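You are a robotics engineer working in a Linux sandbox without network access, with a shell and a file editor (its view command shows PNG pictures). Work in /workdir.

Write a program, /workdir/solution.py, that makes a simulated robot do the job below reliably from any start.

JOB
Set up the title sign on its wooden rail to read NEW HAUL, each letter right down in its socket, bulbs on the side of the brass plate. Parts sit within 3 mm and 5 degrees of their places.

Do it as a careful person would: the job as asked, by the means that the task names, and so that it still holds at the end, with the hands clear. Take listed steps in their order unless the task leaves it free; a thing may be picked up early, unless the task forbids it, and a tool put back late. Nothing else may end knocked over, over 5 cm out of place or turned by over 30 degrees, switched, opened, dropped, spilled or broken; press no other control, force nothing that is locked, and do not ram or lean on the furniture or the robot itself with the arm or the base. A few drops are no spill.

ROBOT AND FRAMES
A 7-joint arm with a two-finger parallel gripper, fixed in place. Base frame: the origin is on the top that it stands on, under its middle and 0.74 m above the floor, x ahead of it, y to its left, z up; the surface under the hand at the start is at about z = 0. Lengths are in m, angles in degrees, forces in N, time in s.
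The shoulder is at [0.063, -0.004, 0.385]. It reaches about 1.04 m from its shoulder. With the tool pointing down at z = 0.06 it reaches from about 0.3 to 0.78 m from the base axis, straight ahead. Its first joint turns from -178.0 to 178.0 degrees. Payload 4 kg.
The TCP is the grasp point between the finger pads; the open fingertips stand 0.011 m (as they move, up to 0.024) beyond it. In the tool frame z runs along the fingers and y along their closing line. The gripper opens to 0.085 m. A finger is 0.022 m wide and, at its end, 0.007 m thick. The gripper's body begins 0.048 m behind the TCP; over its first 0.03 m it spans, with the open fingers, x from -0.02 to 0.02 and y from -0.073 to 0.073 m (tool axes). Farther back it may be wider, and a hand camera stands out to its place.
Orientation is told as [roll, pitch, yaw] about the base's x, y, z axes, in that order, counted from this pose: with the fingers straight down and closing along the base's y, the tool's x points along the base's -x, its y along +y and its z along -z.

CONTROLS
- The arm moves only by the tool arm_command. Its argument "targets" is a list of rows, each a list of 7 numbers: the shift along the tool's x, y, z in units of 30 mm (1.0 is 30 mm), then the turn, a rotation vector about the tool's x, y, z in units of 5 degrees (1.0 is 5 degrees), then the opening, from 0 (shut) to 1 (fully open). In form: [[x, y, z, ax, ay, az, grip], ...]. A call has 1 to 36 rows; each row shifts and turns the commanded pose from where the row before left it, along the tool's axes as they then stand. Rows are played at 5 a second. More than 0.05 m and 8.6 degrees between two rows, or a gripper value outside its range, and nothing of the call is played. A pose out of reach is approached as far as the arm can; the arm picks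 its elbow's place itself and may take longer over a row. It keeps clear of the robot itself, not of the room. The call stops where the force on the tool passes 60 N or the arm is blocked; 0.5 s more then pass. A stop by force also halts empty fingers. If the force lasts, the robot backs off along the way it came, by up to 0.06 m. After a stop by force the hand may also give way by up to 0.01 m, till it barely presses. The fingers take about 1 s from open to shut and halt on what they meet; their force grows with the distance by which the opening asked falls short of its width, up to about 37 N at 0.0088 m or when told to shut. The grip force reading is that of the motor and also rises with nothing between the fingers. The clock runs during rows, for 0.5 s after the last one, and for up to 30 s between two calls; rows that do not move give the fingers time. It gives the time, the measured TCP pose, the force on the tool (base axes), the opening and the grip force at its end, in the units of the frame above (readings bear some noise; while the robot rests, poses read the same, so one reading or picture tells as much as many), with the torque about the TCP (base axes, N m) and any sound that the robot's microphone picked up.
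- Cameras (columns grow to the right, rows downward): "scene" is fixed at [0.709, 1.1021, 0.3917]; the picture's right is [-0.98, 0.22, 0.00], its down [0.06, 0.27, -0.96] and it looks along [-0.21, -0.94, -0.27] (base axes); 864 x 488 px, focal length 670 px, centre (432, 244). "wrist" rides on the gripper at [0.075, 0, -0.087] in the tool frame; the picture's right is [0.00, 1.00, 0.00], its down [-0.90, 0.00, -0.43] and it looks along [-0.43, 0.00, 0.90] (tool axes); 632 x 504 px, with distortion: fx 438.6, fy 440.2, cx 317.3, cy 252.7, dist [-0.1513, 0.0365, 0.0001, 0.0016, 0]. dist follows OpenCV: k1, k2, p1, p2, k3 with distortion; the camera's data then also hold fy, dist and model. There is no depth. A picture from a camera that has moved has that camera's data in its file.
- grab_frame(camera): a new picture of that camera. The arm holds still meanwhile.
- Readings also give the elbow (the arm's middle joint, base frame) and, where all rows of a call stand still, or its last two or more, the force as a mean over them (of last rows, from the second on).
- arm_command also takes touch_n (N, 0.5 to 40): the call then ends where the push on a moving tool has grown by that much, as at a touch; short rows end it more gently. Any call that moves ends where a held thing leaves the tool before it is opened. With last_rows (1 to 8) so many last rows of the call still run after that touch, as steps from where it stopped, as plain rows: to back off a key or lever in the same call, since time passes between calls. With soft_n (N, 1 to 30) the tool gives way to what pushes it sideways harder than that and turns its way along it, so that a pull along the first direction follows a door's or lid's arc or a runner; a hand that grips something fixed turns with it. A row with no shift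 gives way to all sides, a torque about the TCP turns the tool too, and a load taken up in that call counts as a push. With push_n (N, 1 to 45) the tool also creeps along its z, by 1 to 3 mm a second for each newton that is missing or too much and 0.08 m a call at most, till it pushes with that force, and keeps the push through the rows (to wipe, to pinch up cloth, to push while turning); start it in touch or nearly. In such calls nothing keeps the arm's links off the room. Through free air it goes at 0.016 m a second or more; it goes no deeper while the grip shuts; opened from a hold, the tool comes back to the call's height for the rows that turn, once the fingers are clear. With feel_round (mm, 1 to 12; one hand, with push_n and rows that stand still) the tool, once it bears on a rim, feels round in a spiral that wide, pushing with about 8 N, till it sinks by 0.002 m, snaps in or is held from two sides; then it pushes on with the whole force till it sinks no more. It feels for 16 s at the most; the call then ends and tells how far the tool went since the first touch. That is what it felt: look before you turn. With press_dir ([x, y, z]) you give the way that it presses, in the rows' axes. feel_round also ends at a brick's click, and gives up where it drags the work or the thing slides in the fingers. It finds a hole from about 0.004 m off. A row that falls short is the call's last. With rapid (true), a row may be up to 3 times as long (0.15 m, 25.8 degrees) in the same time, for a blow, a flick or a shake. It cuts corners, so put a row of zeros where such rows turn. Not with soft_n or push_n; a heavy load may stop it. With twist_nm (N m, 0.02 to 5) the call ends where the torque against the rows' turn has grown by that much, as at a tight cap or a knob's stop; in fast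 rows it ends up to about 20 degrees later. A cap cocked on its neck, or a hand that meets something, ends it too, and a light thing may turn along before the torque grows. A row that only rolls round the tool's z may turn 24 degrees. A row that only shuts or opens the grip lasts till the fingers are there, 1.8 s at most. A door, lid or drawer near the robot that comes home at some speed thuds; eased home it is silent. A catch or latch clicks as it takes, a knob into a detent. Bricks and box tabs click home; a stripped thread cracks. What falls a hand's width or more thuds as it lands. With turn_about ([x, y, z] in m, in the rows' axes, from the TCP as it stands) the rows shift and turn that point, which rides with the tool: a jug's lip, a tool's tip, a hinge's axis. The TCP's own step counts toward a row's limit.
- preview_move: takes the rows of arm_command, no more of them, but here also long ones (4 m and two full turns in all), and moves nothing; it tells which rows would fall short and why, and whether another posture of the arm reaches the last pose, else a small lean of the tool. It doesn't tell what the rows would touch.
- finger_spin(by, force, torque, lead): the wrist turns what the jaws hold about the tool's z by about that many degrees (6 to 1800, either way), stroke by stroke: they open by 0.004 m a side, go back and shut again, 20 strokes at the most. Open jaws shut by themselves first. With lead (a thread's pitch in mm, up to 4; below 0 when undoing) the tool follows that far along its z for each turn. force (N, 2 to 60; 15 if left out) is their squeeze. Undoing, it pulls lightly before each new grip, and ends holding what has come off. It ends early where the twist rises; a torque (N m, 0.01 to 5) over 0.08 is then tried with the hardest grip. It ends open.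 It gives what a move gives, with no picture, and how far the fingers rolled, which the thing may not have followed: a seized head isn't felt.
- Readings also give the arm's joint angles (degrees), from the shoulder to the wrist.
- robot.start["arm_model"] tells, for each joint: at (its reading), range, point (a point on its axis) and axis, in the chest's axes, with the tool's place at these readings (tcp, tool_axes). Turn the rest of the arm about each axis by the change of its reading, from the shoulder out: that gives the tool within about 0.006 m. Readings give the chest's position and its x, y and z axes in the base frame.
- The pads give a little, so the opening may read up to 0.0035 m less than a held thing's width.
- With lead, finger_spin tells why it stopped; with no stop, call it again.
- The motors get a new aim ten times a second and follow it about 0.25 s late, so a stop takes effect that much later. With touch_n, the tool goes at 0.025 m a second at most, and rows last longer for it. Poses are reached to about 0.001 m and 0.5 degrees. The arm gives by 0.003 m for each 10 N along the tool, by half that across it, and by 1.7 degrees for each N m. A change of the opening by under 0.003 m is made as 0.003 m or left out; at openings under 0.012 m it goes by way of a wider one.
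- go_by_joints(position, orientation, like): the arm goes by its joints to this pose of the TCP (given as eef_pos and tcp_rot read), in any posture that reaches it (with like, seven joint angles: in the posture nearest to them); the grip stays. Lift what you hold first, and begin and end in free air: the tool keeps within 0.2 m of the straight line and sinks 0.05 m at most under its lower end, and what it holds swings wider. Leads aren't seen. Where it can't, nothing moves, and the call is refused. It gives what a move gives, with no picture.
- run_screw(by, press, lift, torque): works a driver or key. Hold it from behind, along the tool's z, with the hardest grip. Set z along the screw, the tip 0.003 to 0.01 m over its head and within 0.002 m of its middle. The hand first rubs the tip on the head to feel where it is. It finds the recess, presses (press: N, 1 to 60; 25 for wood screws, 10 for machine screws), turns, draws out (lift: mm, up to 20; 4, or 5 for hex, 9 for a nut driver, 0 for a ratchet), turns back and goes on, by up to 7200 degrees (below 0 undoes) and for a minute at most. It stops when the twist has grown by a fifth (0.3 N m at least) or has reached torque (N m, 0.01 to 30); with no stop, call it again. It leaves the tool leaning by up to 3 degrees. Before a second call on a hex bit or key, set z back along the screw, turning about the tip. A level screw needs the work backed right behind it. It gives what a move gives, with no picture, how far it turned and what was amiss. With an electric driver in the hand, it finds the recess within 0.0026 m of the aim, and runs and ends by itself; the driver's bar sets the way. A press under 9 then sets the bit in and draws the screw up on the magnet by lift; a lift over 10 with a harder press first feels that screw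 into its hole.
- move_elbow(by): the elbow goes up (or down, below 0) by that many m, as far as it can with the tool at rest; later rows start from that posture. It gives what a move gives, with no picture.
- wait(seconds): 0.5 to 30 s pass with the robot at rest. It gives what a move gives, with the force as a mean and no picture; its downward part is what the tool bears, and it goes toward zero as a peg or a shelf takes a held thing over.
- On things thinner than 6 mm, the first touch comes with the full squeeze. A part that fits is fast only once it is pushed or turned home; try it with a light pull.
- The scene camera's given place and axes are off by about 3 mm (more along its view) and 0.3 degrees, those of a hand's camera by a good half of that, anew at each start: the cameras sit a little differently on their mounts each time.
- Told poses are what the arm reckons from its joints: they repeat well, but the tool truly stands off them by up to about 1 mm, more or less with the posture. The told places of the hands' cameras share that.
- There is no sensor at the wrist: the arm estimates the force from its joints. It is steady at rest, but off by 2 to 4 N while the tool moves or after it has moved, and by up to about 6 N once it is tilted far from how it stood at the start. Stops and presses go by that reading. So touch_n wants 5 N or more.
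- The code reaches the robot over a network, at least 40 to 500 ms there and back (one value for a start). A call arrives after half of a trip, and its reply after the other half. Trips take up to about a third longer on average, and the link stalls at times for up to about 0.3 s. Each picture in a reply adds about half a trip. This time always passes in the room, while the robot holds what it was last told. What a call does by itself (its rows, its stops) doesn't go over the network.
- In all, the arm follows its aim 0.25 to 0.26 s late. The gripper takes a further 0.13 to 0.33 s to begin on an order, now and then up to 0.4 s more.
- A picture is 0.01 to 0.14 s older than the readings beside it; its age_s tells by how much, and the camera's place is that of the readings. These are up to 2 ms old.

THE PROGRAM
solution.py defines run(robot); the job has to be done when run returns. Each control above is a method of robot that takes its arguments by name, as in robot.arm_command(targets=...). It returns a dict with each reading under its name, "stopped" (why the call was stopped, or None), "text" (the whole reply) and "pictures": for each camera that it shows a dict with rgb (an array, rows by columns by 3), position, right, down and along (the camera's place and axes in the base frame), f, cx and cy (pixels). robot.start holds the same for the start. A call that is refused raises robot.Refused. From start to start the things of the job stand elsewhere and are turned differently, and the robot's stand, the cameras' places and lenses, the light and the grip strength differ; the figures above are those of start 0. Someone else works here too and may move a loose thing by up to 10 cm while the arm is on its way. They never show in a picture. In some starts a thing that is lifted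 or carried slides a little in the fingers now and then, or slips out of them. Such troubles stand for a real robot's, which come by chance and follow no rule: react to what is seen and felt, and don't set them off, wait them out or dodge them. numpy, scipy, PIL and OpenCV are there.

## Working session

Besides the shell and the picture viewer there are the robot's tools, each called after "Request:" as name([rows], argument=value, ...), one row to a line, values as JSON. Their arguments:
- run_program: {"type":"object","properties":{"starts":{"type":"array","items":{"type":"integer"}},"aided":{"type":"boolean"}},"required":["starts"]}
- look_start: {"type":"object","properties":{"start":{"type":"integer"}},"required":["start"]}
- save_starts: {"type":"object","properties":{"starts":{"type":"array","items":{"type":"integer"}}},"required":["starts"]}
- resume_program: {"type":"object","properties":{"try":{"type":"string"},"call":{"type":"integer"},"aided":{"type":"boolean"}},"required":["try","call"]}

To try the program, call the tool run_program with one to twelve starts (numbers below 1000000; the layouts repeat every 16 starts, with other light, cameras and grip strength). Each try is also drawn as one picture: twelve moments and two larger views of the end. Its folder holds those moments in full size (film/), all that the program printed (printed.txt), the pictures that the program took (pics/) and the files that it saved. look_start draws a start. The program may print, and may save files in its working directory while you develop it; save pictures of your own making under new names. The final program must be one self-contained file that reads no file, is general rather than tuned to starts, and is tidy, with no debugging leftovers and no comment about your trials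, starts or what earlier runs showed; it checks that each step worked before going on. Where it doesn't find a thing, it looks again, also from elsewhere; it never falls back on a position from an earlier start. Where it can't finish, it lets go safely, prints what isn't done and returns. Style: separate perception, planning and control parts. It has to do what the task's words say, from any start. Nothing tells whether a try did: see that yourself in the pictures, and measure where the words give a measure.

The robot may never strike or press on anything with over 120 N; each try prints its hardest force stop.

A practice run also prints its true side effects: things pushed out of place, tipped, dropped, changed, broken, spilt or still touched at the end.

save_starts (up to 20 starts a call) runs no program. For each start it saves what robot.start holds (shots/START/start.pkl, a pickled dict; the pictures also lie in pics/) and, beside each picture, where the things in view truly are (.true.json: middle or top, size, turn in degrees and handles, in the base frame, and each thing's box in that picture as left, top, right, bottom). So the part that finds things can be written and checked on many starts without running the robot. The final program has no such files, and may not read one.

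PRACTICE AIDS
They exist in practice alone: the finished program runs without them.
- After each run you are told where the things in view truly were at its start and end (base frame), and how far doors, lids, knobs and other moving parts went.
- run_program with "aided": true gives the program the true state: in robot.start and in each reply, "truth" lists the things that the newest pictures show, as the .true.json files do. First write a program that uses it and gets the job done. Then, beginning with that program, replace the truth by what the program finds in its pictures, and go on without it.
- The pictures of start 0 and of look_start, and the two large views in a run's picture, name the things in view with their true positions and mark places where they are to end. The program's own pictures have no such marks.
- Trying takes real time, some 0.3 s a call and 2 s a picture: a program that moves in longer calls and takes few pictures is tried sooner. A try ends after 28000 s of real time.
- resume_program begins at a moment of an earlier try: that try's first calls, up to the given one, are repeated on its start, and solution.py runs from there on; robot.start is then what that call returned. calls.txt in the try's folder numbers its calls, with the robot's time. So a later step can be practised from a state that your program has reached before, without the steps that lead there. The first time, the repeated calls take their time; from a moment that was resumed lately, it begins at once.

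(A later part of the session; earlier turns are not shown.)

Request:
run_program(starts=[114,115,116,117,118,119,120,121,122,123,124,125], aided=false)

```text
start 114: the program ran to its end; ended at 478 s after 236 calls; force stops 0; side effects: none; picture: runs/045_start114/film.png
truly, at the start (base frame, m): sign rail middle [0.528, 0.097, 0.015], turned -136.0 degrees; red sign letter middle [0.288, 0.011, 0.036], turned 23.0 degrees; orange sign letter middle [0.442, 0.253, 0.036], turned -92.0 degrees; yellow sign letter middle [0.582, 0.004, 0.036], turned 157.0 degrees; green sign letter middle [0.445, -0.14, 0.036], turned -125.0 degrees; teal sign letter middle [0.694, 0.146, 0.036], turned -152.0 degrees; blue sign letter middle [0.519, 0.315, 0.036], turned -75.0 degrees; purple sign letter middle [0.345, 0.178, 0.036], turned -73.0 degrees; pink sign letter middle [0.343, 0.088, 0.036], turned -120.0 degrees; grey sign letter middle [0.516, -0.021, 0.036], turned -130.0 degrees; sign leaflet middle [0.678, -0.112, 0.133], turned -135.0 degrees
truly, at the end (base frame, m): sign rail middle [0.528, 0.095, 0.015], turned -136.0 degrees; red sign letter middle [0.654, 0.219, 0.054], turned -136.0 degrees; orange sign letter middle [0.616, 0.181, 0.054], turned -136.0 degrees; yellow sign letter middle [0.577, 0.143, 0.054], turned -136.0 degrees; green sign letter middle [0.516, 0.085, 0.054], turned -136.0 degrees; teal sign letter middle [0.478, 0.047, 0.054], turned -136.0 degrees; blue sign letter middle [0.439, 0.009, 0.054], turned -136.0 degrees; purple sign letter middle [0.401, -0.028, 0.054], turned -136.0 degrees; pink sign letter middle [0.343, 0.088, 0.036], turned -120.0 degrees; grey sign letter middle [0.516, -0.021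, 0.036], turned -130.0 degrees; shock mount middle [0.24, -0.071, 0.022], turned -135.0 degrees; microphone stem middle [0.159, -0.11, 0.023], turned -135.0 degrees; microphone body middle [0.272, -0.195, 0.046], turned -135.0 degrees; sign leaflet middle [0.678, -0.112, 0.133], turned -135.0 degrees
truly, parts that move: light switch rocker turns from -7 (shut) to 7 (open) degrees: 7 at the start, 7 to 7 on the way, 7 at the end
The sign reads NEW HAUL.

start 115: the program ran to its end; ended at 498 s after 239 calls; force stops 0; side effects: none; picture: runs/045_start115/film.png
truly, at the start (base frame, m): sign rail middle [0.493, 0.129, 0.015], turned -136.0 degrees; red sign letter middle [0.276, 0.124, 0.036], turned 24.0 degrees; orange sign letter middle [0.416, 0.256, 0.036], turned 6.0 degrees; yellow sign letter middle [0.536, 0.064, 0.036], turned -132.0 degrees; green sign letter middle [0.404, -0.109, 0.036], turned 19.0 degrees; teal sign letter middle [0.648, 0.085, 0.036], turned 12.0 degrees; blue sign letter middle [0.512, 0.358, 0.036], turned -71.0 degrees; purple sign letter middle [0.481, 0.233, 0.036], turned -161.0 degrees; sign leaflet middle [0.683, -0.088, 0.133], turned -133.0 degrees; grey sign letter middle [0.516, -0.021, 0.036], turned -130.0 degrees; pink sign letter middle [0.343, 0.088, 0.036], turned -120.0 degrees; microphone body middle [0.272, -0.195, 0.046], turned -135.0 degrees; shock mount middle [0.24, -0.071, 0.022], turned -135.0 degrees; microphone leaflet middle [0.338, -0.452, 0.133], turned -135.0 degrees; microphone stem middle [0.159, -0.11, 0.023], turned -135.0 degrees
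truly, at the end (base frame, m): sign rail middle [0.493, 0.128, 0.015], turned -136.0 degrees; red sign letter middle [0.62, 0.251, 0.054], turned -136.0 degrees; orange sign letter middle [0.581, 0.213, 0.054], turned -136.0 degrees; yellow sign letter middle [0.542, 0.176, 0.054], turned -136.0 degrees; green sign letter middle [0.482, 0.118, 0.054], turned -136.0 degrees; teal sign letter middle [0.443, 0.08, 0.054], turned -136.0 degrees; blue sign letter middle [0.404, 0.043, 0.054], turned -136.0 degrees; purple sign letter middle [0.366, 0.005, 0.054], turned -137.0 degrees; pink sign letter middle [0.343, 0.088, 0.036], turned -120.0 degrees; grey sign letter middle [0.516, -0.021, 0.036], turned -130.0 degrees; shock mount middle [0.24, -0.071, 0.022], turned -135.0 degrees; microphone stem middle [0.159, -0.11, 0.023], turned -135.0 degrees; microphone body middle [0.272, -0.195, 0.046], turned -135.0 degrees
The sign reads NEW HAUL.

start 116: the program ran to its end; ended at 637 s after 272 calls; force stops 0; side effects: none; picture: runs/045_start116/film.png
truly, at the start (base frame, m): sign rail middle [0.516, 0.12, 0.015], turned -135.0 degrees; red sign letter middle [0.283, 0.219, 0.036], turned 70.0 degrees; orange sign letter middle [0.42, 0.248, 0.036], turned 150.0 degrees; yellow sign letter middle [0.603, 0.086, 0.036], turned 109.0 degrees; green sign letter middle [0.493, -0.035, 0.036], turned -147.0 degrees; teal sign letter middle [0.672, 0.135, 0.036], turned 168.0 degrees; blue sign letter middle [0.544, 0.275, 0.036], turned -134.0 degrees; purple sign letter middle [0.476, 0.201, 0.036], turned 143.0 degrees; pink sign letter middle [0.378, 0.124, 0.036], turned -120.0 degrees; grey sign letter middle [0.552, 0.014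, 0.036], turned -130.0 degrees; shock mount middle [0.276, -0.035, 0.022], turned -135.0 degrees; sign leaflet middle [0.738, -0.049, 0.133], turned -134.0 degrees; microphone body middle [0.308, -0.159, 0.046], turned -135.0 degrees; microphone stem middle [0.194, -0.074, 0.023], turned -135.0 degrees
truly, at the end (base frame, m): sign rail middle [0.516, 0.12, 0.015], turned -135.0 degrees; red sign letter middle [0.641, 0.245, 0.054], turned -135.0 degrees; orange sign letter middle [0.603, 0.207, 0.054], turned -135.0 degrees; yellow sign letter middle [0.564, 0.169, 0.054], turned -135.0 degrees; green sign letter middle [0.505, 0.109, 0.054], turned -135.0 degrees; teal sign letter middle [0.467, 0.071, 0.054], turned -135.0 degrees; blue sign letter middle [0.428, 0.033, 0.054], turned -135.0 degrees; purple sign letter middle [0.391, -0.005, 0.054], turned -135.0 degrees; pink sign letter middle [0.378, 0.124, 0.036], turned -120.0 degrees; shock mount middle [0.276, -0.035, 0.022], turned -135.0 degrees; grey sign letter middle [0.552, 0.014, 0.036], turned -130.0 degrees; microphone stem middle [0.194, -0.074, 0.023], turned -135.0 degrees; microphone body middle [0.308, -0.159, 0.046], turned -135.0 degrees; microphone capsule middle [0.124, -0.117, 0.009], turned -135.0 degrees
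The sign reads NEW HAUL.

start 117: the program ran to its end; ended at 658 s after 294 calls; force stops 0; side effects: none; picture: runs/045_start117/film.png
truly, at the start (base frame, m): sign rail middle [0.543, 0.148, 0.015], turned -138.0 degrees; red sign letter middle [0.29, 0.202, 0.036], turned -95.0 degrees; orange sign letter middle [0.469, 0.237, 0.036], turned -20.0 degrees; yellow sign letter middle [0.683, 0.151, 0.036], turned 73.0 degrees; green sign letter middle [0.532, -0.039, 0.036], turned -130.0 degrees; teal sign letter middle [0.762, 0.231, 0.036], turned 53.0 degrees; blue sign letter middle [0.585, 0.417, 0.036], turned -75.0 degrees; purple sign letter middle [0.461, 0.348, 0.036], turned 144.0 degrees; pink sign letter middle [0.414, 0.159, 0.036], turned -120.0 degrees
truly, at the end (base frame, m): sign rail middle [0.543, 0.148, 0.015], turned -138.0 degrees; red sign letter middle [0.674, 0.266, 0.054], turned -138.0 degrees; orange sign letter middle [0.634, 0.23, 0.054], turned -138.0 degrees; yellow sign letter middle [0.594, 0.194, 0.054], turned -138.0 degrees; green sign letter middle [0.531, 0.137, 0.054], turned -138.0 degrees; teal sign letter middle [0.492, 0.102, 0.054], turned -139.0 degrees; blue sign letter middle [0.451, 0.066, 0.054], turned -138.0 degrees; purple sign letter middle [0.411, 0.029, 0.054], turned -139.0 degrees; pink sign letter middle [0.414, 0.159, 0.036], turned -120.0 degrees; shock mount middle [0.311, 0.0, 0.022], turned -135.0 degrees; grey sign letter middle [0.587, 0.049, 0.036], turned -130.0 degrees; microphone stem middle [0.23, -0.039, 0.023], turned -135.0 degrees; microphone body middle [0.343, -0.124, 0.046], turned -135.0 degrees; microphone capsule middle [0.159, -0.081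, 0.009], turned -135.0 degrees
E: it slipped out of the fingers
The sign reads NEW HAUL.

start 118: the program ran to its end; ended at 521 s after 256 calls; force stops 0; side effects: none; picture: runs/045_start118/film.png
truly, at the start (base frame, m): sign rail middle [0.503, 0.116, 0.015], turned -138.0 degrees; red sign letter middle [0.246, 0.137, 0.036], turned -98.0 degrees; orange sign letter middle [0.495, 0.328, 0.036], turned -102.0 degrees; yellow sign letter middle [0.692, 0.113, 0.036], turned -3.0 degrees; green sign letter middle [0.5, -0.028, 0.036], turned -6.0 degrees; teal sign letter middle [0.743, 0.232, 0.036], turned 54.0 degrees; blue sign letter middle [0.613, 0.417, 0.036], turned 7.0 degrees; purple sign letter middle [0.453, 0.222, 0.036], turned -81.0 degrees; pink sign letter middle [0.378, 0.124, 0.036], turned -120.0 degrees; grey sign letter middle [0.552, 0.014, 0.036], turned -130.0 degrees; shock mount middle [0.276, -0.035, 0.022], turned -135.0 degrees; microphone stem middle [0.194, -0.074, 0.023], turned -135.0 degrees; microphone body middle [0.308, -0.159, 0.046], turned -135.0 degrees; sign leaflet middle [0.713, -0.078, 0.133], turned -134.0 degrees
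truly, at the end (base frame, m): sign rail middle [0.503, 0.115, 0.015], turned -138.0 degrees; red sign letter middle [0.635, 0.233, 0.054], turned -138.0 degrees; orange sign letter middle [0.596, 0.197, 0.054], turned -139.0 degrees; yellow sign letter middle [0.555, 0.161, 0.054], turned -138.0 degrees; green sign letter middle [0.492, 0.105, 0.054], turned -138.0 degrees; teal sign letter middle [0.452, 0.069, 0.054], turned -139.0 degrees; blue sign letter middle [0.411, 0.033, 0.054], turned -138.0 degrees; purple sign letter middle [0.371, -0.002, 0.054], turned -138.0 degrees; pink sign letter middle [0.378, 0.124, 0.036], turned -120.0 degrees; shock mount middle [0.276, -0.035, 0.022], turned -135.0 degrees; grey sign letter middle [0.552, 0.014, 0.036], turned -130.0 degrees; microphone stem middle [0.194, -0.074, 0.023], turned -135.0 degrees; microphone body middle [0.308, -0.159, 0.046], turned -135.0 degrees; microphone capsule middle [0.124, -0.117, 0.009], turned -135.0 degrees
The sign reads NEW HAUL.

start 119: the program ran to its end; ended at 778 s after 337 calls; force stops 0; side effects: none; picture: runs/045_start119/film.png
truly, at the start (base frame, m): sign rail middle [0.622, 0.226, 0.015], turned -135.0 degrees; red sign letter middle [0.374, 0.215, 0.036], turned -158.0 degrees; orange sign letter middle [0.539, 0.383, 0.036], turned 15.0 degrees; yellow sign letter middle [0.729, 0.183, 0.036], turned -72.0 degrees; green sign letter middle [0.558, 0.004, 0.036], turned 145.0 degrees; teal sign letter middle [0.783, 0.248, 0.036], turned 153.0 degrees; blue sign letter middle [0.588, 0.456, 0.036], turned -132.0 degrees; purple sign letter middle [0.47, 0.332, 0.036], turned 123.0 degrees; light switch rocker middle [0.626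, -0.343, 0.403], turned to 7.0 degrees (shut -7.0, open 7.0); microphone leaflet middle [0.48, -0.31, 0.133], turned -135.0 degrees; microphone body middle [0.414, -0.053, 0.046], turned -135.0 degrees; shock mount middle [0.382, 0.071, 0.022], turned -135.0 degrees; microphone base middle [0.292, -0.123, 0.016], turned -135.0 degrees; grey sign letter middle [0.658, 0.12, 0.036], turned -130.0 degrees; sign leaflet middle [0.82, 0.038, 0.133], turned -135.0 degrees; microphone stem middle [0.301, 0.032, 0.023], turned -135.0 degrees
truly, at the end (base frame, m): sign rail middle [0.622, 0.226, 0.015], turned -135.0 degrees; red sign letter middle [0.747, 0.352, 0.054], turned -135.0 degrees; orange sign letter middle [0.709, 0.313, 0.054], turned -135.0 degrees; yellow sign letter middle [0.67, 0.275, 0.054], turned -135.0 degrees; green sign letter middle [0.611, 0.216, 0.054], turned -135.0 degrees; teal sign letter middle [0.573, 0.177, 0.054], turned -135.0 degrees; blue sign letter middle [0.535, 0.139, 0.054], turned -135.0 degrees; purple sign letter middle [0.497, 0.101, 0.054], turned -135.0 degrees; pink sign letter middle [0.484, 0.23, 0.036], turned -120.0 degrees; shock mount middle [0.382, 0.071, 0.022], turned -135.0 degrees; grey sign letter middle [0.658, 0.12, 0.036], turned -130.0 degrees; microphone stem middle [0.301, 0.032, 0.023], turned -135.0 degrees; microphone body middle [0.414, -0.053, 0.046], turned -135.0 degrees; sign leaflet middle [0.82, 0.038, 0.133], turned -135.0 degrees; microphone capsule middle [0.23, -0.011, 0.009], turned -135.0 degrees
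truly, parts that move: light switch rocker turns from -7 (shut) to 7 (open) degrees: 7 at the start, 7 to 7 on the way, 7 at the end
W: it slipped out of the fingers
The sign reads NEW HAUL.

start 120: the program ran to its end; ended at 623 s after 263 calls; force stops 0; side effects: none; picture: runs/045_start120/film.png
truly, at the start (base frame, m): sign rail middle [0.537, 0.167, 0.015], turned -138.0 degrees; red sign letter middle [0.338, 0.142, 0.036], turned -136.0 degrees; orange sign letter middle [0.427, 0.306, 0.036], turned -86.0 degrees; yellow sign letter middle [0.703, 0.139, 0.036], turned -59.0 degrees; green sign letter middle [0.527, -0.088, 0.036], turned -132.0 degrees; teal sign letter middle [0.738, 0.193, 0.036], turned 169.0 degrees; blue sign letter middle [0.544, 0.301, 0.036], turned 166.0 degrees; purple sign letter middle [0.501, 0.252, 0.036], turned -168.0 degrees; pink sign letter middle [0.414, 0.159, 0.036], turned -120.0 degrees; shock mount middle [0.311, 0.0, 0.022], turned -135.0 degrees; grey sign letter middle [0.587, 0.049, 0.036], turned -130.0 degrees; microphone stem middle [0.23, -0.039, 0.023], turned -135.0 degrees; microphone body middle [0.343, -0.124, 0.046], turned -135.0 degrees; microphone capsule middle [0.159, -0.081, 0.009], turned -135.0 degrees
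truly, at the end (base frame, m): sign rail middle [0.536, 0.167, 0.015], turned -138.0 degrees; red sign letter middle [0.667, 0.286, 0.054], turned -138.0 degrees; orange sign letter middle [0.627, 0.25, 0.054], turned -138.0 degrees; yellow sign letter middle [0.587, 0.214, 0.054], turned -138.0 degrees; green sign letter middle [0.525, 0.157, 0.054], turned -138.0 degrees; teal sign letter middle [0.485, 0.121, 0.054], turned -138.0 degrees; blue sign letter middle [0.445, 0.084, 0.054], turned -138.0 degrees; purple sign letter middle [0.405, 0.048, 0.054], turned -138.0 degrees; pink sign letter middle [0.414, 0.159, 0.036], turned -120.0 degrees; shock mount middle [0.311, 0.0, 0.022], turned -135.0 degrees; grey sign letter middle [0.587, 0.049, 0.036], turned -130.0 degrees; microphone stem middle [0.23, -0.039, 0.023], turned -135.0 degrees; microphone body middle [0.343, -0.124, 0.046], turned -135.0 degrees; microphone capsule middle [0.159, -0.081, 0.009], turned -135.0 degrees
The sign reads NEW HAUL.

start 121: the program ran to its end; ended at 512 s after 237 calls; force stops 0; side effects: none; picture: runs/045_start121/film.png
truly, at the start (base frame, m): sign rail middle [0.596, 0.182, 0.015], turned -136.0 degrees; red sign letter middle [0.359, 0.182, 0.036], turned 134.0 degrees; orange sign letter middle [0.454, 0.338, 0.036], turned 84.0 degrees; yellow sign letter middle [0.687, 0.14, 0.036], turned 114.0 degrees; green sign letter middle [0.441, -0.059, 0.036], turned 2.0 degrees; teal sign letter middle [0.803, 0.229, 0.036], turned 66.0 degrees; blue sign letter middle [0.618, 0.354, 0.036], turned 171.0 degrees; purple sign letter middle [0.561, 0.334, 0.036], turned -49.0 degrees; pink sign letter middle [0.449, 0.194, 0.036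], turned -120.0 degrees; shock mount middle [0.346, 0.035, 0.022], turned -135.0 degrees; grey sign letter middle [0.622, 0.085, 0.036], turned -130.0 degrees; microphone stem middle [0.265, -0.004, 0.023], turned -135.0 degrees
truly, at the end (base frame, m): sign rail middle [0.595, 0.182, 0.015], turned -136.0 degrees; red sign letter middle [0.723, 0.305, 0.054], turned -136.0 degrees; orange sign letter middle [0.683, 0.268, 0.054], turned -136.0 degrees; yellow sign letter middle [0.645, 0.23, 0.054], turned -136.0 degrees; green sign letter middle [0.584, 0.171, 0.054], turned -136.0 degrees; teal sign letter middle [0.546, 0.135, 0.054], turned -137.0 degrees; blue sign letter middle [0.507, 0.097, 0.054], turned -136.0 degrees; purple sign letter middle [0.467, 0.06, 0.054], turned -136.0 degrees; pink sign letter middle [0.449, 0.194, 0.036], turned -120.0 degrees; grey sign letter middle [0.622, 0.085, 0.036], turned -130.0 degrees; shock mount middle [0.346, 0.035, 0.022], turned -135.0 degrees; microphone stem middle [0.265, -0.004, 0.023], turned -135.0 degrees; microphone body middle [0.378, -0.088, 0.046], turned -135.0 degrees; microphone capsule middle [0.194, -0.046, 0.009], turned -135.0 degrees
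The sign reads NEW HAUL.

start 122: the program ran to its end; ended at 492 s after 227 calls; force stops 0; side effects: none; picture: runs/045_start122/film.png
truly, at the start (base frame, m): sign rail middle [0.532, 0.151, 0.015], turned -137.0 degrees; red sign letter middle [0.344, 0.098, 0.036], turned -173.0 degrees; orange sign letter middle [0.563, 0.308, 0.036], turned 24.0 degrees; yellow sign letter middle [0.685, 0.122, 0.036], turned -1.0 degrees; green sign letter middle [0.51, -0.026, 0.036], turned -167.0 degrees; teal sign letter middle [0.739, 0.215, 0.036], turned -40.0 degrees; blue sign letter middle [0.426, 0.358, 0.036], turned 9.0 degrees; purple sign letter middle [0.437, 0.242, 0.036], turned 164.0 degrees; grey sign letter middle [0.587, 0.049, 0.036], turned -130.0 degrees; pink sign letter middle [0.414, 0.159, 0.036], turned -120.0 degrees; sign leaflet middle [0.732, -0.056, 0.133], turned -132.0 degrees; shock mount middle [0.311, 0.0, 0.022], turned -135.0 degrees; microphone body middle [0.343, -0.124, 0.046], turned -135.0 degrees
truly, at the end (base frame, m): sign rail middle [0.532, 0.151, 0.015], turned -137.0 degrees; red sign letter middle [0.661, 0.272, 0.054], turned -137.0 degrees; orange sign letter middle [0.621, 0.235, 0.054], turned -137.0 degrees; yellow sign letter middle [0.582, 0.198, 0.054], turned -137.0 degrees; green sign letter middle [0.52, 0.141, 0.054], turned -137.0 degrees; teal sign letter middle [0.481, 0.104, 0.054], turned -137.0 degrees; blue sign letter middle [0.442, 0.067, 0.054], turned -137.0 degrees; purple sign letter middle [0.403, 0.029, 0.054], turned -137.0 degrees; pink sign letter middle [0.414, 0.159, 0.036], turned -120.0 degrees; shock mount middle [0.311, 0.0, 0.022], turned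 -135.0 degrees; grey sign letter middle [0.587, 0.049, 0.036], turned -130.0 degrees; microphone stem middle [0.23, -0.039, 0.023], turned -135.0 degrees; microphone body middle [0.343, -0.124, 0.046], turned -135.0 degrees; microphone capsule middle [0.159, -0.081, 0.009], turned -135.0 degrees
The sign reads NEW HAUL.

start 123: the program ran to its end; ended at 514 s after 239 calls; force stops 0; side effects: none; picture: runs/045_start123/film.png
truly, at the start (base frame, m): sign rail middle [0.587, 0.191, 0.015], turned -135.0 degrees; red sign letter middle [0.348, 0.243, 0.036], turned 1.0 degrees; orange sign letter middle [0.532, 0.321, 0.036], turned -147.0 degrees; yellow sign letter middle [0.706, 0.143, 0.036], turned -31.0 degrees; green sign letter middle [0.493, -0.052, 0.036], turned 78.0 degrees; teal sign letter middle [0.761, 0.207, 0.036], turned -89.0 degrees; blue sign letter middle [0.542, 0.458, 0.036], turned -82.0 degrees; purple sign letter middle [0.483, 0.273, 0.036], turned -26.0 degrees; pink sign letter middle [0.449, 0.194, 0.036], turned -120.0 degrees; shock mount middle [0.346, 0.035, 0.022], turned -135.0 degrees; microphone stem middle [0.265, -0.004, 0.023], turned -135.0 degrees
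truly, at the end (base frame, m): sign rail middle [0.587, 0.191, 0.015], turned -135.0 degrees; red sign letter middle [0.712, 0.316, 0.054], turned -135.0 degrees; orange sign letter middle [0.674, 0.278, 0.054], turned -135.0 degrees; yellow sign letter middle [0.635, 0.24, 0.054], turned -135.0 degrees; green sign letter middle [0.576, 0.18, 0.054], turned -135.0 degrees; teal sign letter middle [0.538, 0.142, 0.054], turned -135.0 degrees; blue sign letter middle [0.5, 0.104, 0.054], turned -135.0 degrees; purple sign letter middle [0.462, 0.066, 0.054], turned -136.0 degrees; pink sign letter middle [0.449, 0.194, 0.036], turned -120.0 degrees; shock mount middle [0.346, 0.035, 0.022], turned -135.0 degrees; grey sign letter middle [0.622, 0.085, 0.036], turned -130.0 degrees; microphone stem middle [0.265, -0.004, 0.023], turned -135.0 degrees; microphone body middle [0.378, -0.088, 0.046], turned -135.0 degrees; microphone capsule middle [0.194, -0.046, 0.009], turned -135.0 degrees; sign leaflet middle [0.777, -0.015, 0.133], turned -135.0 degrees
The sign reads NEW HAUL.

start 124: the program ran to its end; ended at 559 s after 262 calls; force stops 0; side effects: none; picture: runs/045_start124/film.png
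truly, at the start (base frame, m): sign rail middle [0.551, 0.16, 0.015], turned -134.0 degrees; red sign letter middle [0.292, 0.099, 0.036], turned 16.0 degrees; orange sign letter middle [0.41, 0.316, 0.036], turned -90.0 degrees; yellow sign letter middle [0.678, 0.147, 0.036], turned -173.0 degrees; green sign letter middle [0.508, -0.013, 0.036], turned 16.0 degrees; teal sign letter middle [0.771, 0.256, 0.036], turned 100.0 degrees; blue sign letter middle [0.629, 0.47, 0.036], turned 11.0 degrees; purple sign letter middle [0.469, 0.25, 0.036], turned -13.0 degrees; pink sign letter middle [0.414, 0.159, 0.036], turned -120.0 degrees
truly, at the end (base frame, m): sign rail middle [0.551, 0.16, 0.015], turned -134.0 degrees; red sign letter middle [0.674, 0.287, 0.054], turned -134.0 degrees; orange sign letter middle [0.637, 0.249, 0.054], turned -134.0 degrees; yellow sign letter middle [0.599, 0.21, 0.054], turned -134.0 degrees; green sign letter middle [0.54, 0.149, 0.054], turned -134.0 degrees; teal sign letter middle [0.503, 0.111, 0.054], turned -134.0 degrees; blue sign letter middle [0.465, 0.072, 0.054], turned -134.0 degrees; purple sign letter middle [0.428, 0.033, 0.054], turned -134.0 degrees; pink sign letter middle [0.414, 0.159, 0.036], turned -120.0 degrees; shock mount middle [0.311, 0.0, 0.022], turned -135.0 degrees; grey sign letter middle [0.587, 0.049, 0.036], turned -130.0 degrees; microphone stem middle [0.23, -0.039, 0.023], turned -135.0 degrees; microphone body middle [0.343, -0.124, 0.046], turned -135.0 degrees; sign leaflet middle [0.712, -0.038, 0.133], turned -137.0 degrees; microphone capsule middle [0.159, -0.081, 0.009], turned -135.0 degrees
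The sign reads NEW HAUL.

start 125: the program ran to its end; ended at 466 s after 233 calls; force stops 0; side effects: none; picture: runs/045_start125/film.png
truly, at the start (base frame, m): sign rail middle [0.552, 0.148, 0.015], turned -135.0 degrees; red sign letter middle [0.329, 0.262, 0.036], turned -84.0 degrees; orange sign letter middle [0.612, 0.317, 0.036], turned 122.0 degrees; yellow sign letter middle [0.655, 0.126, 0.036], turned -119.0 degrees; green sign letter middle [0.513, -0.013, 0.036], turned 70.0 degrees; teal sign letter middle [0.699, 0.188, 0.036], turned -144.0 degrees; blue sign letter middle [0.578, 0.496, 0.036], turned 158.0 degrees; purple sign letter middle [0.503, 0.334, 0.036], turned -134.0 degrees; pink sign letter middle [0.414, 0.159, 0.036], turned -120.0 degrees; grey sign letter middle [0.587, 0.049, 0.036], turned -130.0 degrees; shock mount middle [0.311, 0.0, 0.022], turned -135.0 degrees; microphone stem middle [0.23, -0.039, 0.023], turned -135.0 degrees; sign leaflet middle [0.703, -0.025, 0.133], turned -135.0 degrees; microphone body middle [0.343, -0.124, 0.046], turned -135.0 degrees
truly, at the end (base frame, m): sign rail middle [0.552, 0.148, 0.015], turned -135.0 degrees; red sign letter middle [0.678, 0.272, 0.054], turned -135.0 degrees; orange sign letter middle [0.639, 0.234, 0.054], turned -136.0 degrees; yellow sign letter middle [0.601, 0.196, 0.054], turned -136.0 degrees; green sign letter middle [0.541, 0.137, 0.054], turned -135.0 degrees; teal sign letter middle [0.502, 0.099, 0.054], turned -136.0 degrees; blue sign letter middle [0.464, 0.061, 0.054], turned -136.0 degrees; purple sign letter middle [0.425, 0.023, 0.054], turned -135.0 degrees; pink sign letter middle [0.414, 0.159,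 0.036], turned -120.0 degrees; shock mount middle [0.311, 0.0, 0.022], turned -135.0 degrees; grey sign letter middle [0.587, 0.049, 0.036], turned -130.0 degrees; microphone stem middle [0.23, -0.039, 0.023], turned -135.0 degrees; microphone body middle [0.343, -0.124, 0.046], turned -135.0 degrees; sign leaflet middle [0.703, -0.025, 0.133], turned -135.0 degrees; microphone capsule middle [0.159, -0.081, 0.009], turned -135.0 degrees
The sign reads NEW HAUL.
```

```bash
cd /workdir && cmp solution.py dev/solution_045.py && echo same && wc -l solution.py && cat dev/measure038.py && ls runs/045 && ls runs/045/* | head -40
```

```text
same
2113 solution.py
import numpy as np
# rail (x, y, yaw), then N E W H A U L (x, y, z, yaw): true end poses as told by run_program
D = {
89: ((.596,.182,-136), [(.724,.304,.054,-136),(.685,.267,.054,-137),(.646,.23,.054,-137),(.585,.172,.054,-136),(.546,.135,.054,-136),(.507,.097,.054,-136),(.468,.06,.054,-136)]),
90: ((.531,.151,-137), [(.661,.272,.054,-137),(.621,.235,.054,-137),(.582,.198,.054,-137),(.52,.141,.054,-137),(.481,.104,.054,-137),(.442,.068,.054,-137),(.402,.031,.054,-137)]),
91: ((.587,.19,-135), [(.712,.315,.054,-135),(.674,.277,.054,-135),(.635,.238,.054,-135),(.576,.179,.054,-135),(.538,.141,.054,-135),(.5,.103,.054,-135),(.461,.065,.054,-135)]),
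92: ((.551,.159,-134), [(.674,.287,.054,-134),(.637,.247,.054,-134),(.599,.209,.054,-134),(.54,.148,.054,-135),(.503,.11,.054,-134),(.465,.071,.054,-134),(.428,.033,.054,-134)]),
93: ((.552,.148,-135), [(.678,.273,.054,-136),(.639,.234,.054,-135),(.601,.197,.054,-135),(.541,.138,.054,-135),(.502,.099,.054,-135),(.464,.062,.054,-135),(.426,.024,.054,-135)]),
94: ((.513,.142,-137), [(.643,.262,.054,-137),(.604,.226,.054,-137),(.564,.189,.054,-137),(.502,.132,.054,-138),(.462,.095,.054,-138),(.423,.059,.054,-137),(.383,.022,.054,-138)]),
96: ((.643,.265,-137), [(.773,.385,.054,-137),(.734,.348,.054,-137),(.693,.312,.054,-137),(.632,.254,.054,-138),(.592,.218,.054,-137),(.553,.182,.054,-138),(.512,.146,.054,-137)]),
97: ((.555,.151,-135), [(.681,.276,.054,-135),(.643,.237,.054,-135),(.604,.2,.054,-135),(.544,.14,.054,-135),(.506,.102,.054,-135),(.468,.064,.054,-135),(.429,.026,.054,-136)]),
98: ((.527,.096,-136), [(.654,.22,.054,-136),(.615,.182,.054,-136),(.577,.144,.054,-136),(.516,.086,.054,-135),(.478,.049,.054,-136),(.439,.01,.054,-135),(.4,-.027,.054,-136)]),
99: ((.493,.127,-136), [(.62,.251,.054,-136),(.582,.212,.054,-136),(.543,.176,.054,-136),(.483,.117,.054,-136),(.444,.08,.054,-136),(.405,.042,.054,-136),(.366,.005,.054,-136)]),
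100: ((.516,.12,-135), [(.641,.246,.054,-135),(.603,.207,.054,-135),(.564,.17,.054,-135),(.505,.11,.054,-135),(.467,.072,.054,-135),(.429,.033,.054,-135),(.391,-.005,.054,-135)]),
101: ((.542,.148,-138), [(.674,.266,.054,-138),(.634,.23,.054,-138),(.594,.194,.054,-138),(.532,.137,.054,-138),(.491,.101,.054,-138),(.451,.065,.054,-138),(.411,.029,.054,-138)]),
}
S = np.array([-177,-123,-69,15,69,123,177])/1000
for k,(r,L) in D.items():
    L=np.array(L); a=np.radians(r[2])
    want=np.c_[r[0]+S*np.cos(a), r[1]+S*np.sin(a), np.full(7,.054)]
    print(k,'worst offset %.1f mm, worst turn %.0f deg'%(1000*np.linalg.norm(L[:,:3]-want,axis=1).max(), np.abs(L[:,3]-r[2]).max()))ls: cannot access 'runs/045': No such file or directory
```

```bash
cd /workdir && ls; ls runs | tail -30; ls -d runs/045* | head -30
```

```text
dev
pics
runs
shots
solution.py
src
start0
v
040_start105
040_start106
040_start107
040_start108
040_start109
040_start110
040_start112
040_start113
040_start143
041_start103
041_start111
041_start75
041_start93
041_start96
041_start98
042_start103
043_start103
044_start103
045_start114
045_start115
045_start116
045_start117
045_start118
045_start119
045_start120
045_start121
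045_start122
045_start123
045_start124
045_start125
runs/045_start114
runs/045_start115
runs/045_start116
runs/045_start117
runs/045_start118
runs/045_start119
runs/045_start120
runs/045_start121
runs/045_start122
runs/045_start123
runs/045_start124
runs/045_start125
```

```bash
cd /workdir && ls -la runs/045_start117 runs/045_start117/film; for s in $(seq 114 125); do echo "== $s"; tail -n 12 runs/045_start$s/printed.txt; done; grep -rl "truly\|true" runs/045_start117 --include=*.txt --include=*.json | head
```

```text
runs/045_start117:
total 1572
drwxr-xr-x   4 agent agent    4096 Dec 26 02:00 .
drwxr-xr-x 155 agent agent    4096 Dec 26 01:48 ..
-rw-r--r--   1 agent agent    6379 Jan  1  1970 calls.txt
drwxr-xr-x   2 agent agent    4096 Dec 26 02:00 film
-rw-r--r--   1 agent agent 1472381 Jan  1  1970 film.png
drwxr-xr-x   2 agent agent    4096 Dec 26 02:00 pics
-rw-r--r--   1 agent agent      58 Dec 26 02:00 printed.txt
-rw-r--r--   1 agent agent  104522 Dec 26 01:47 solution.py

runs/045_start117/film:
total 3108
drwxr-xr-x 2 agent agent   4096 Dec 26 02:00 .
drwxr-xr-x 4 agent agent   4096 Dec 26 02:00 ..
-rw-r--r-- 1 agent agent 276695 Jan  1  1970 00_0s.png
-rw-r--r-- 1 agent agent 257349 Jan  1  1970 01_39s.png
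-rw-r--r-- 1 agent agent 257977 Jan  1  1970 02_65s.png
-rw-r--r-- 1 agent agent 260512 Jan  1  1970 03_86s.png
-rw-r--r-- 1 agent agent 257542 Jan  1  1970 04_121s.png
-rw-r--r-- 1 agent agent 258699 Jan  1  1970 05_157s.png
-rw-r--r-- 1 agent agent 258960 Jan  1  1970 06_212s.png
-rw-r--r-- 1 agent agent 255947 Jan  1  1970 07_285s.png
-rw-r--r-- 1 agent agent 258421 Jan  1  1970 08_357s.png
-rw-r--r-- 1 agent agent 277024 Jan  1  1970 09_414s.png
-rw-r--r-- 1 agent agent 259094 Jan  1  1970 10_534s.png
-rw-r--r-- 1 agent agent 271552 Jan  1  1970 11_658s.png
== 114
The sign reads NEW HAUL.
== 115
The sign reads NEW HAUL.
== 116
The sign reads NEW HAUL.
== 117
E: it slipped out of the fingers
The sign reads NEW HAUL.
== 118
The sign reads NEW HAUL.
== 119
W: it slipped out of the fingers
The sign reads NEW HAUL.
== 120
The sign reads NEW HAUL.
== 121
The sign reads NEW HAUL.
== 122
The sign reads NEW HAUL.
== 123
The sign reads NEW HAUL.
== 124
The sign reads NEW HAUL.
== 125
The sign reads NEW HAUL.
```

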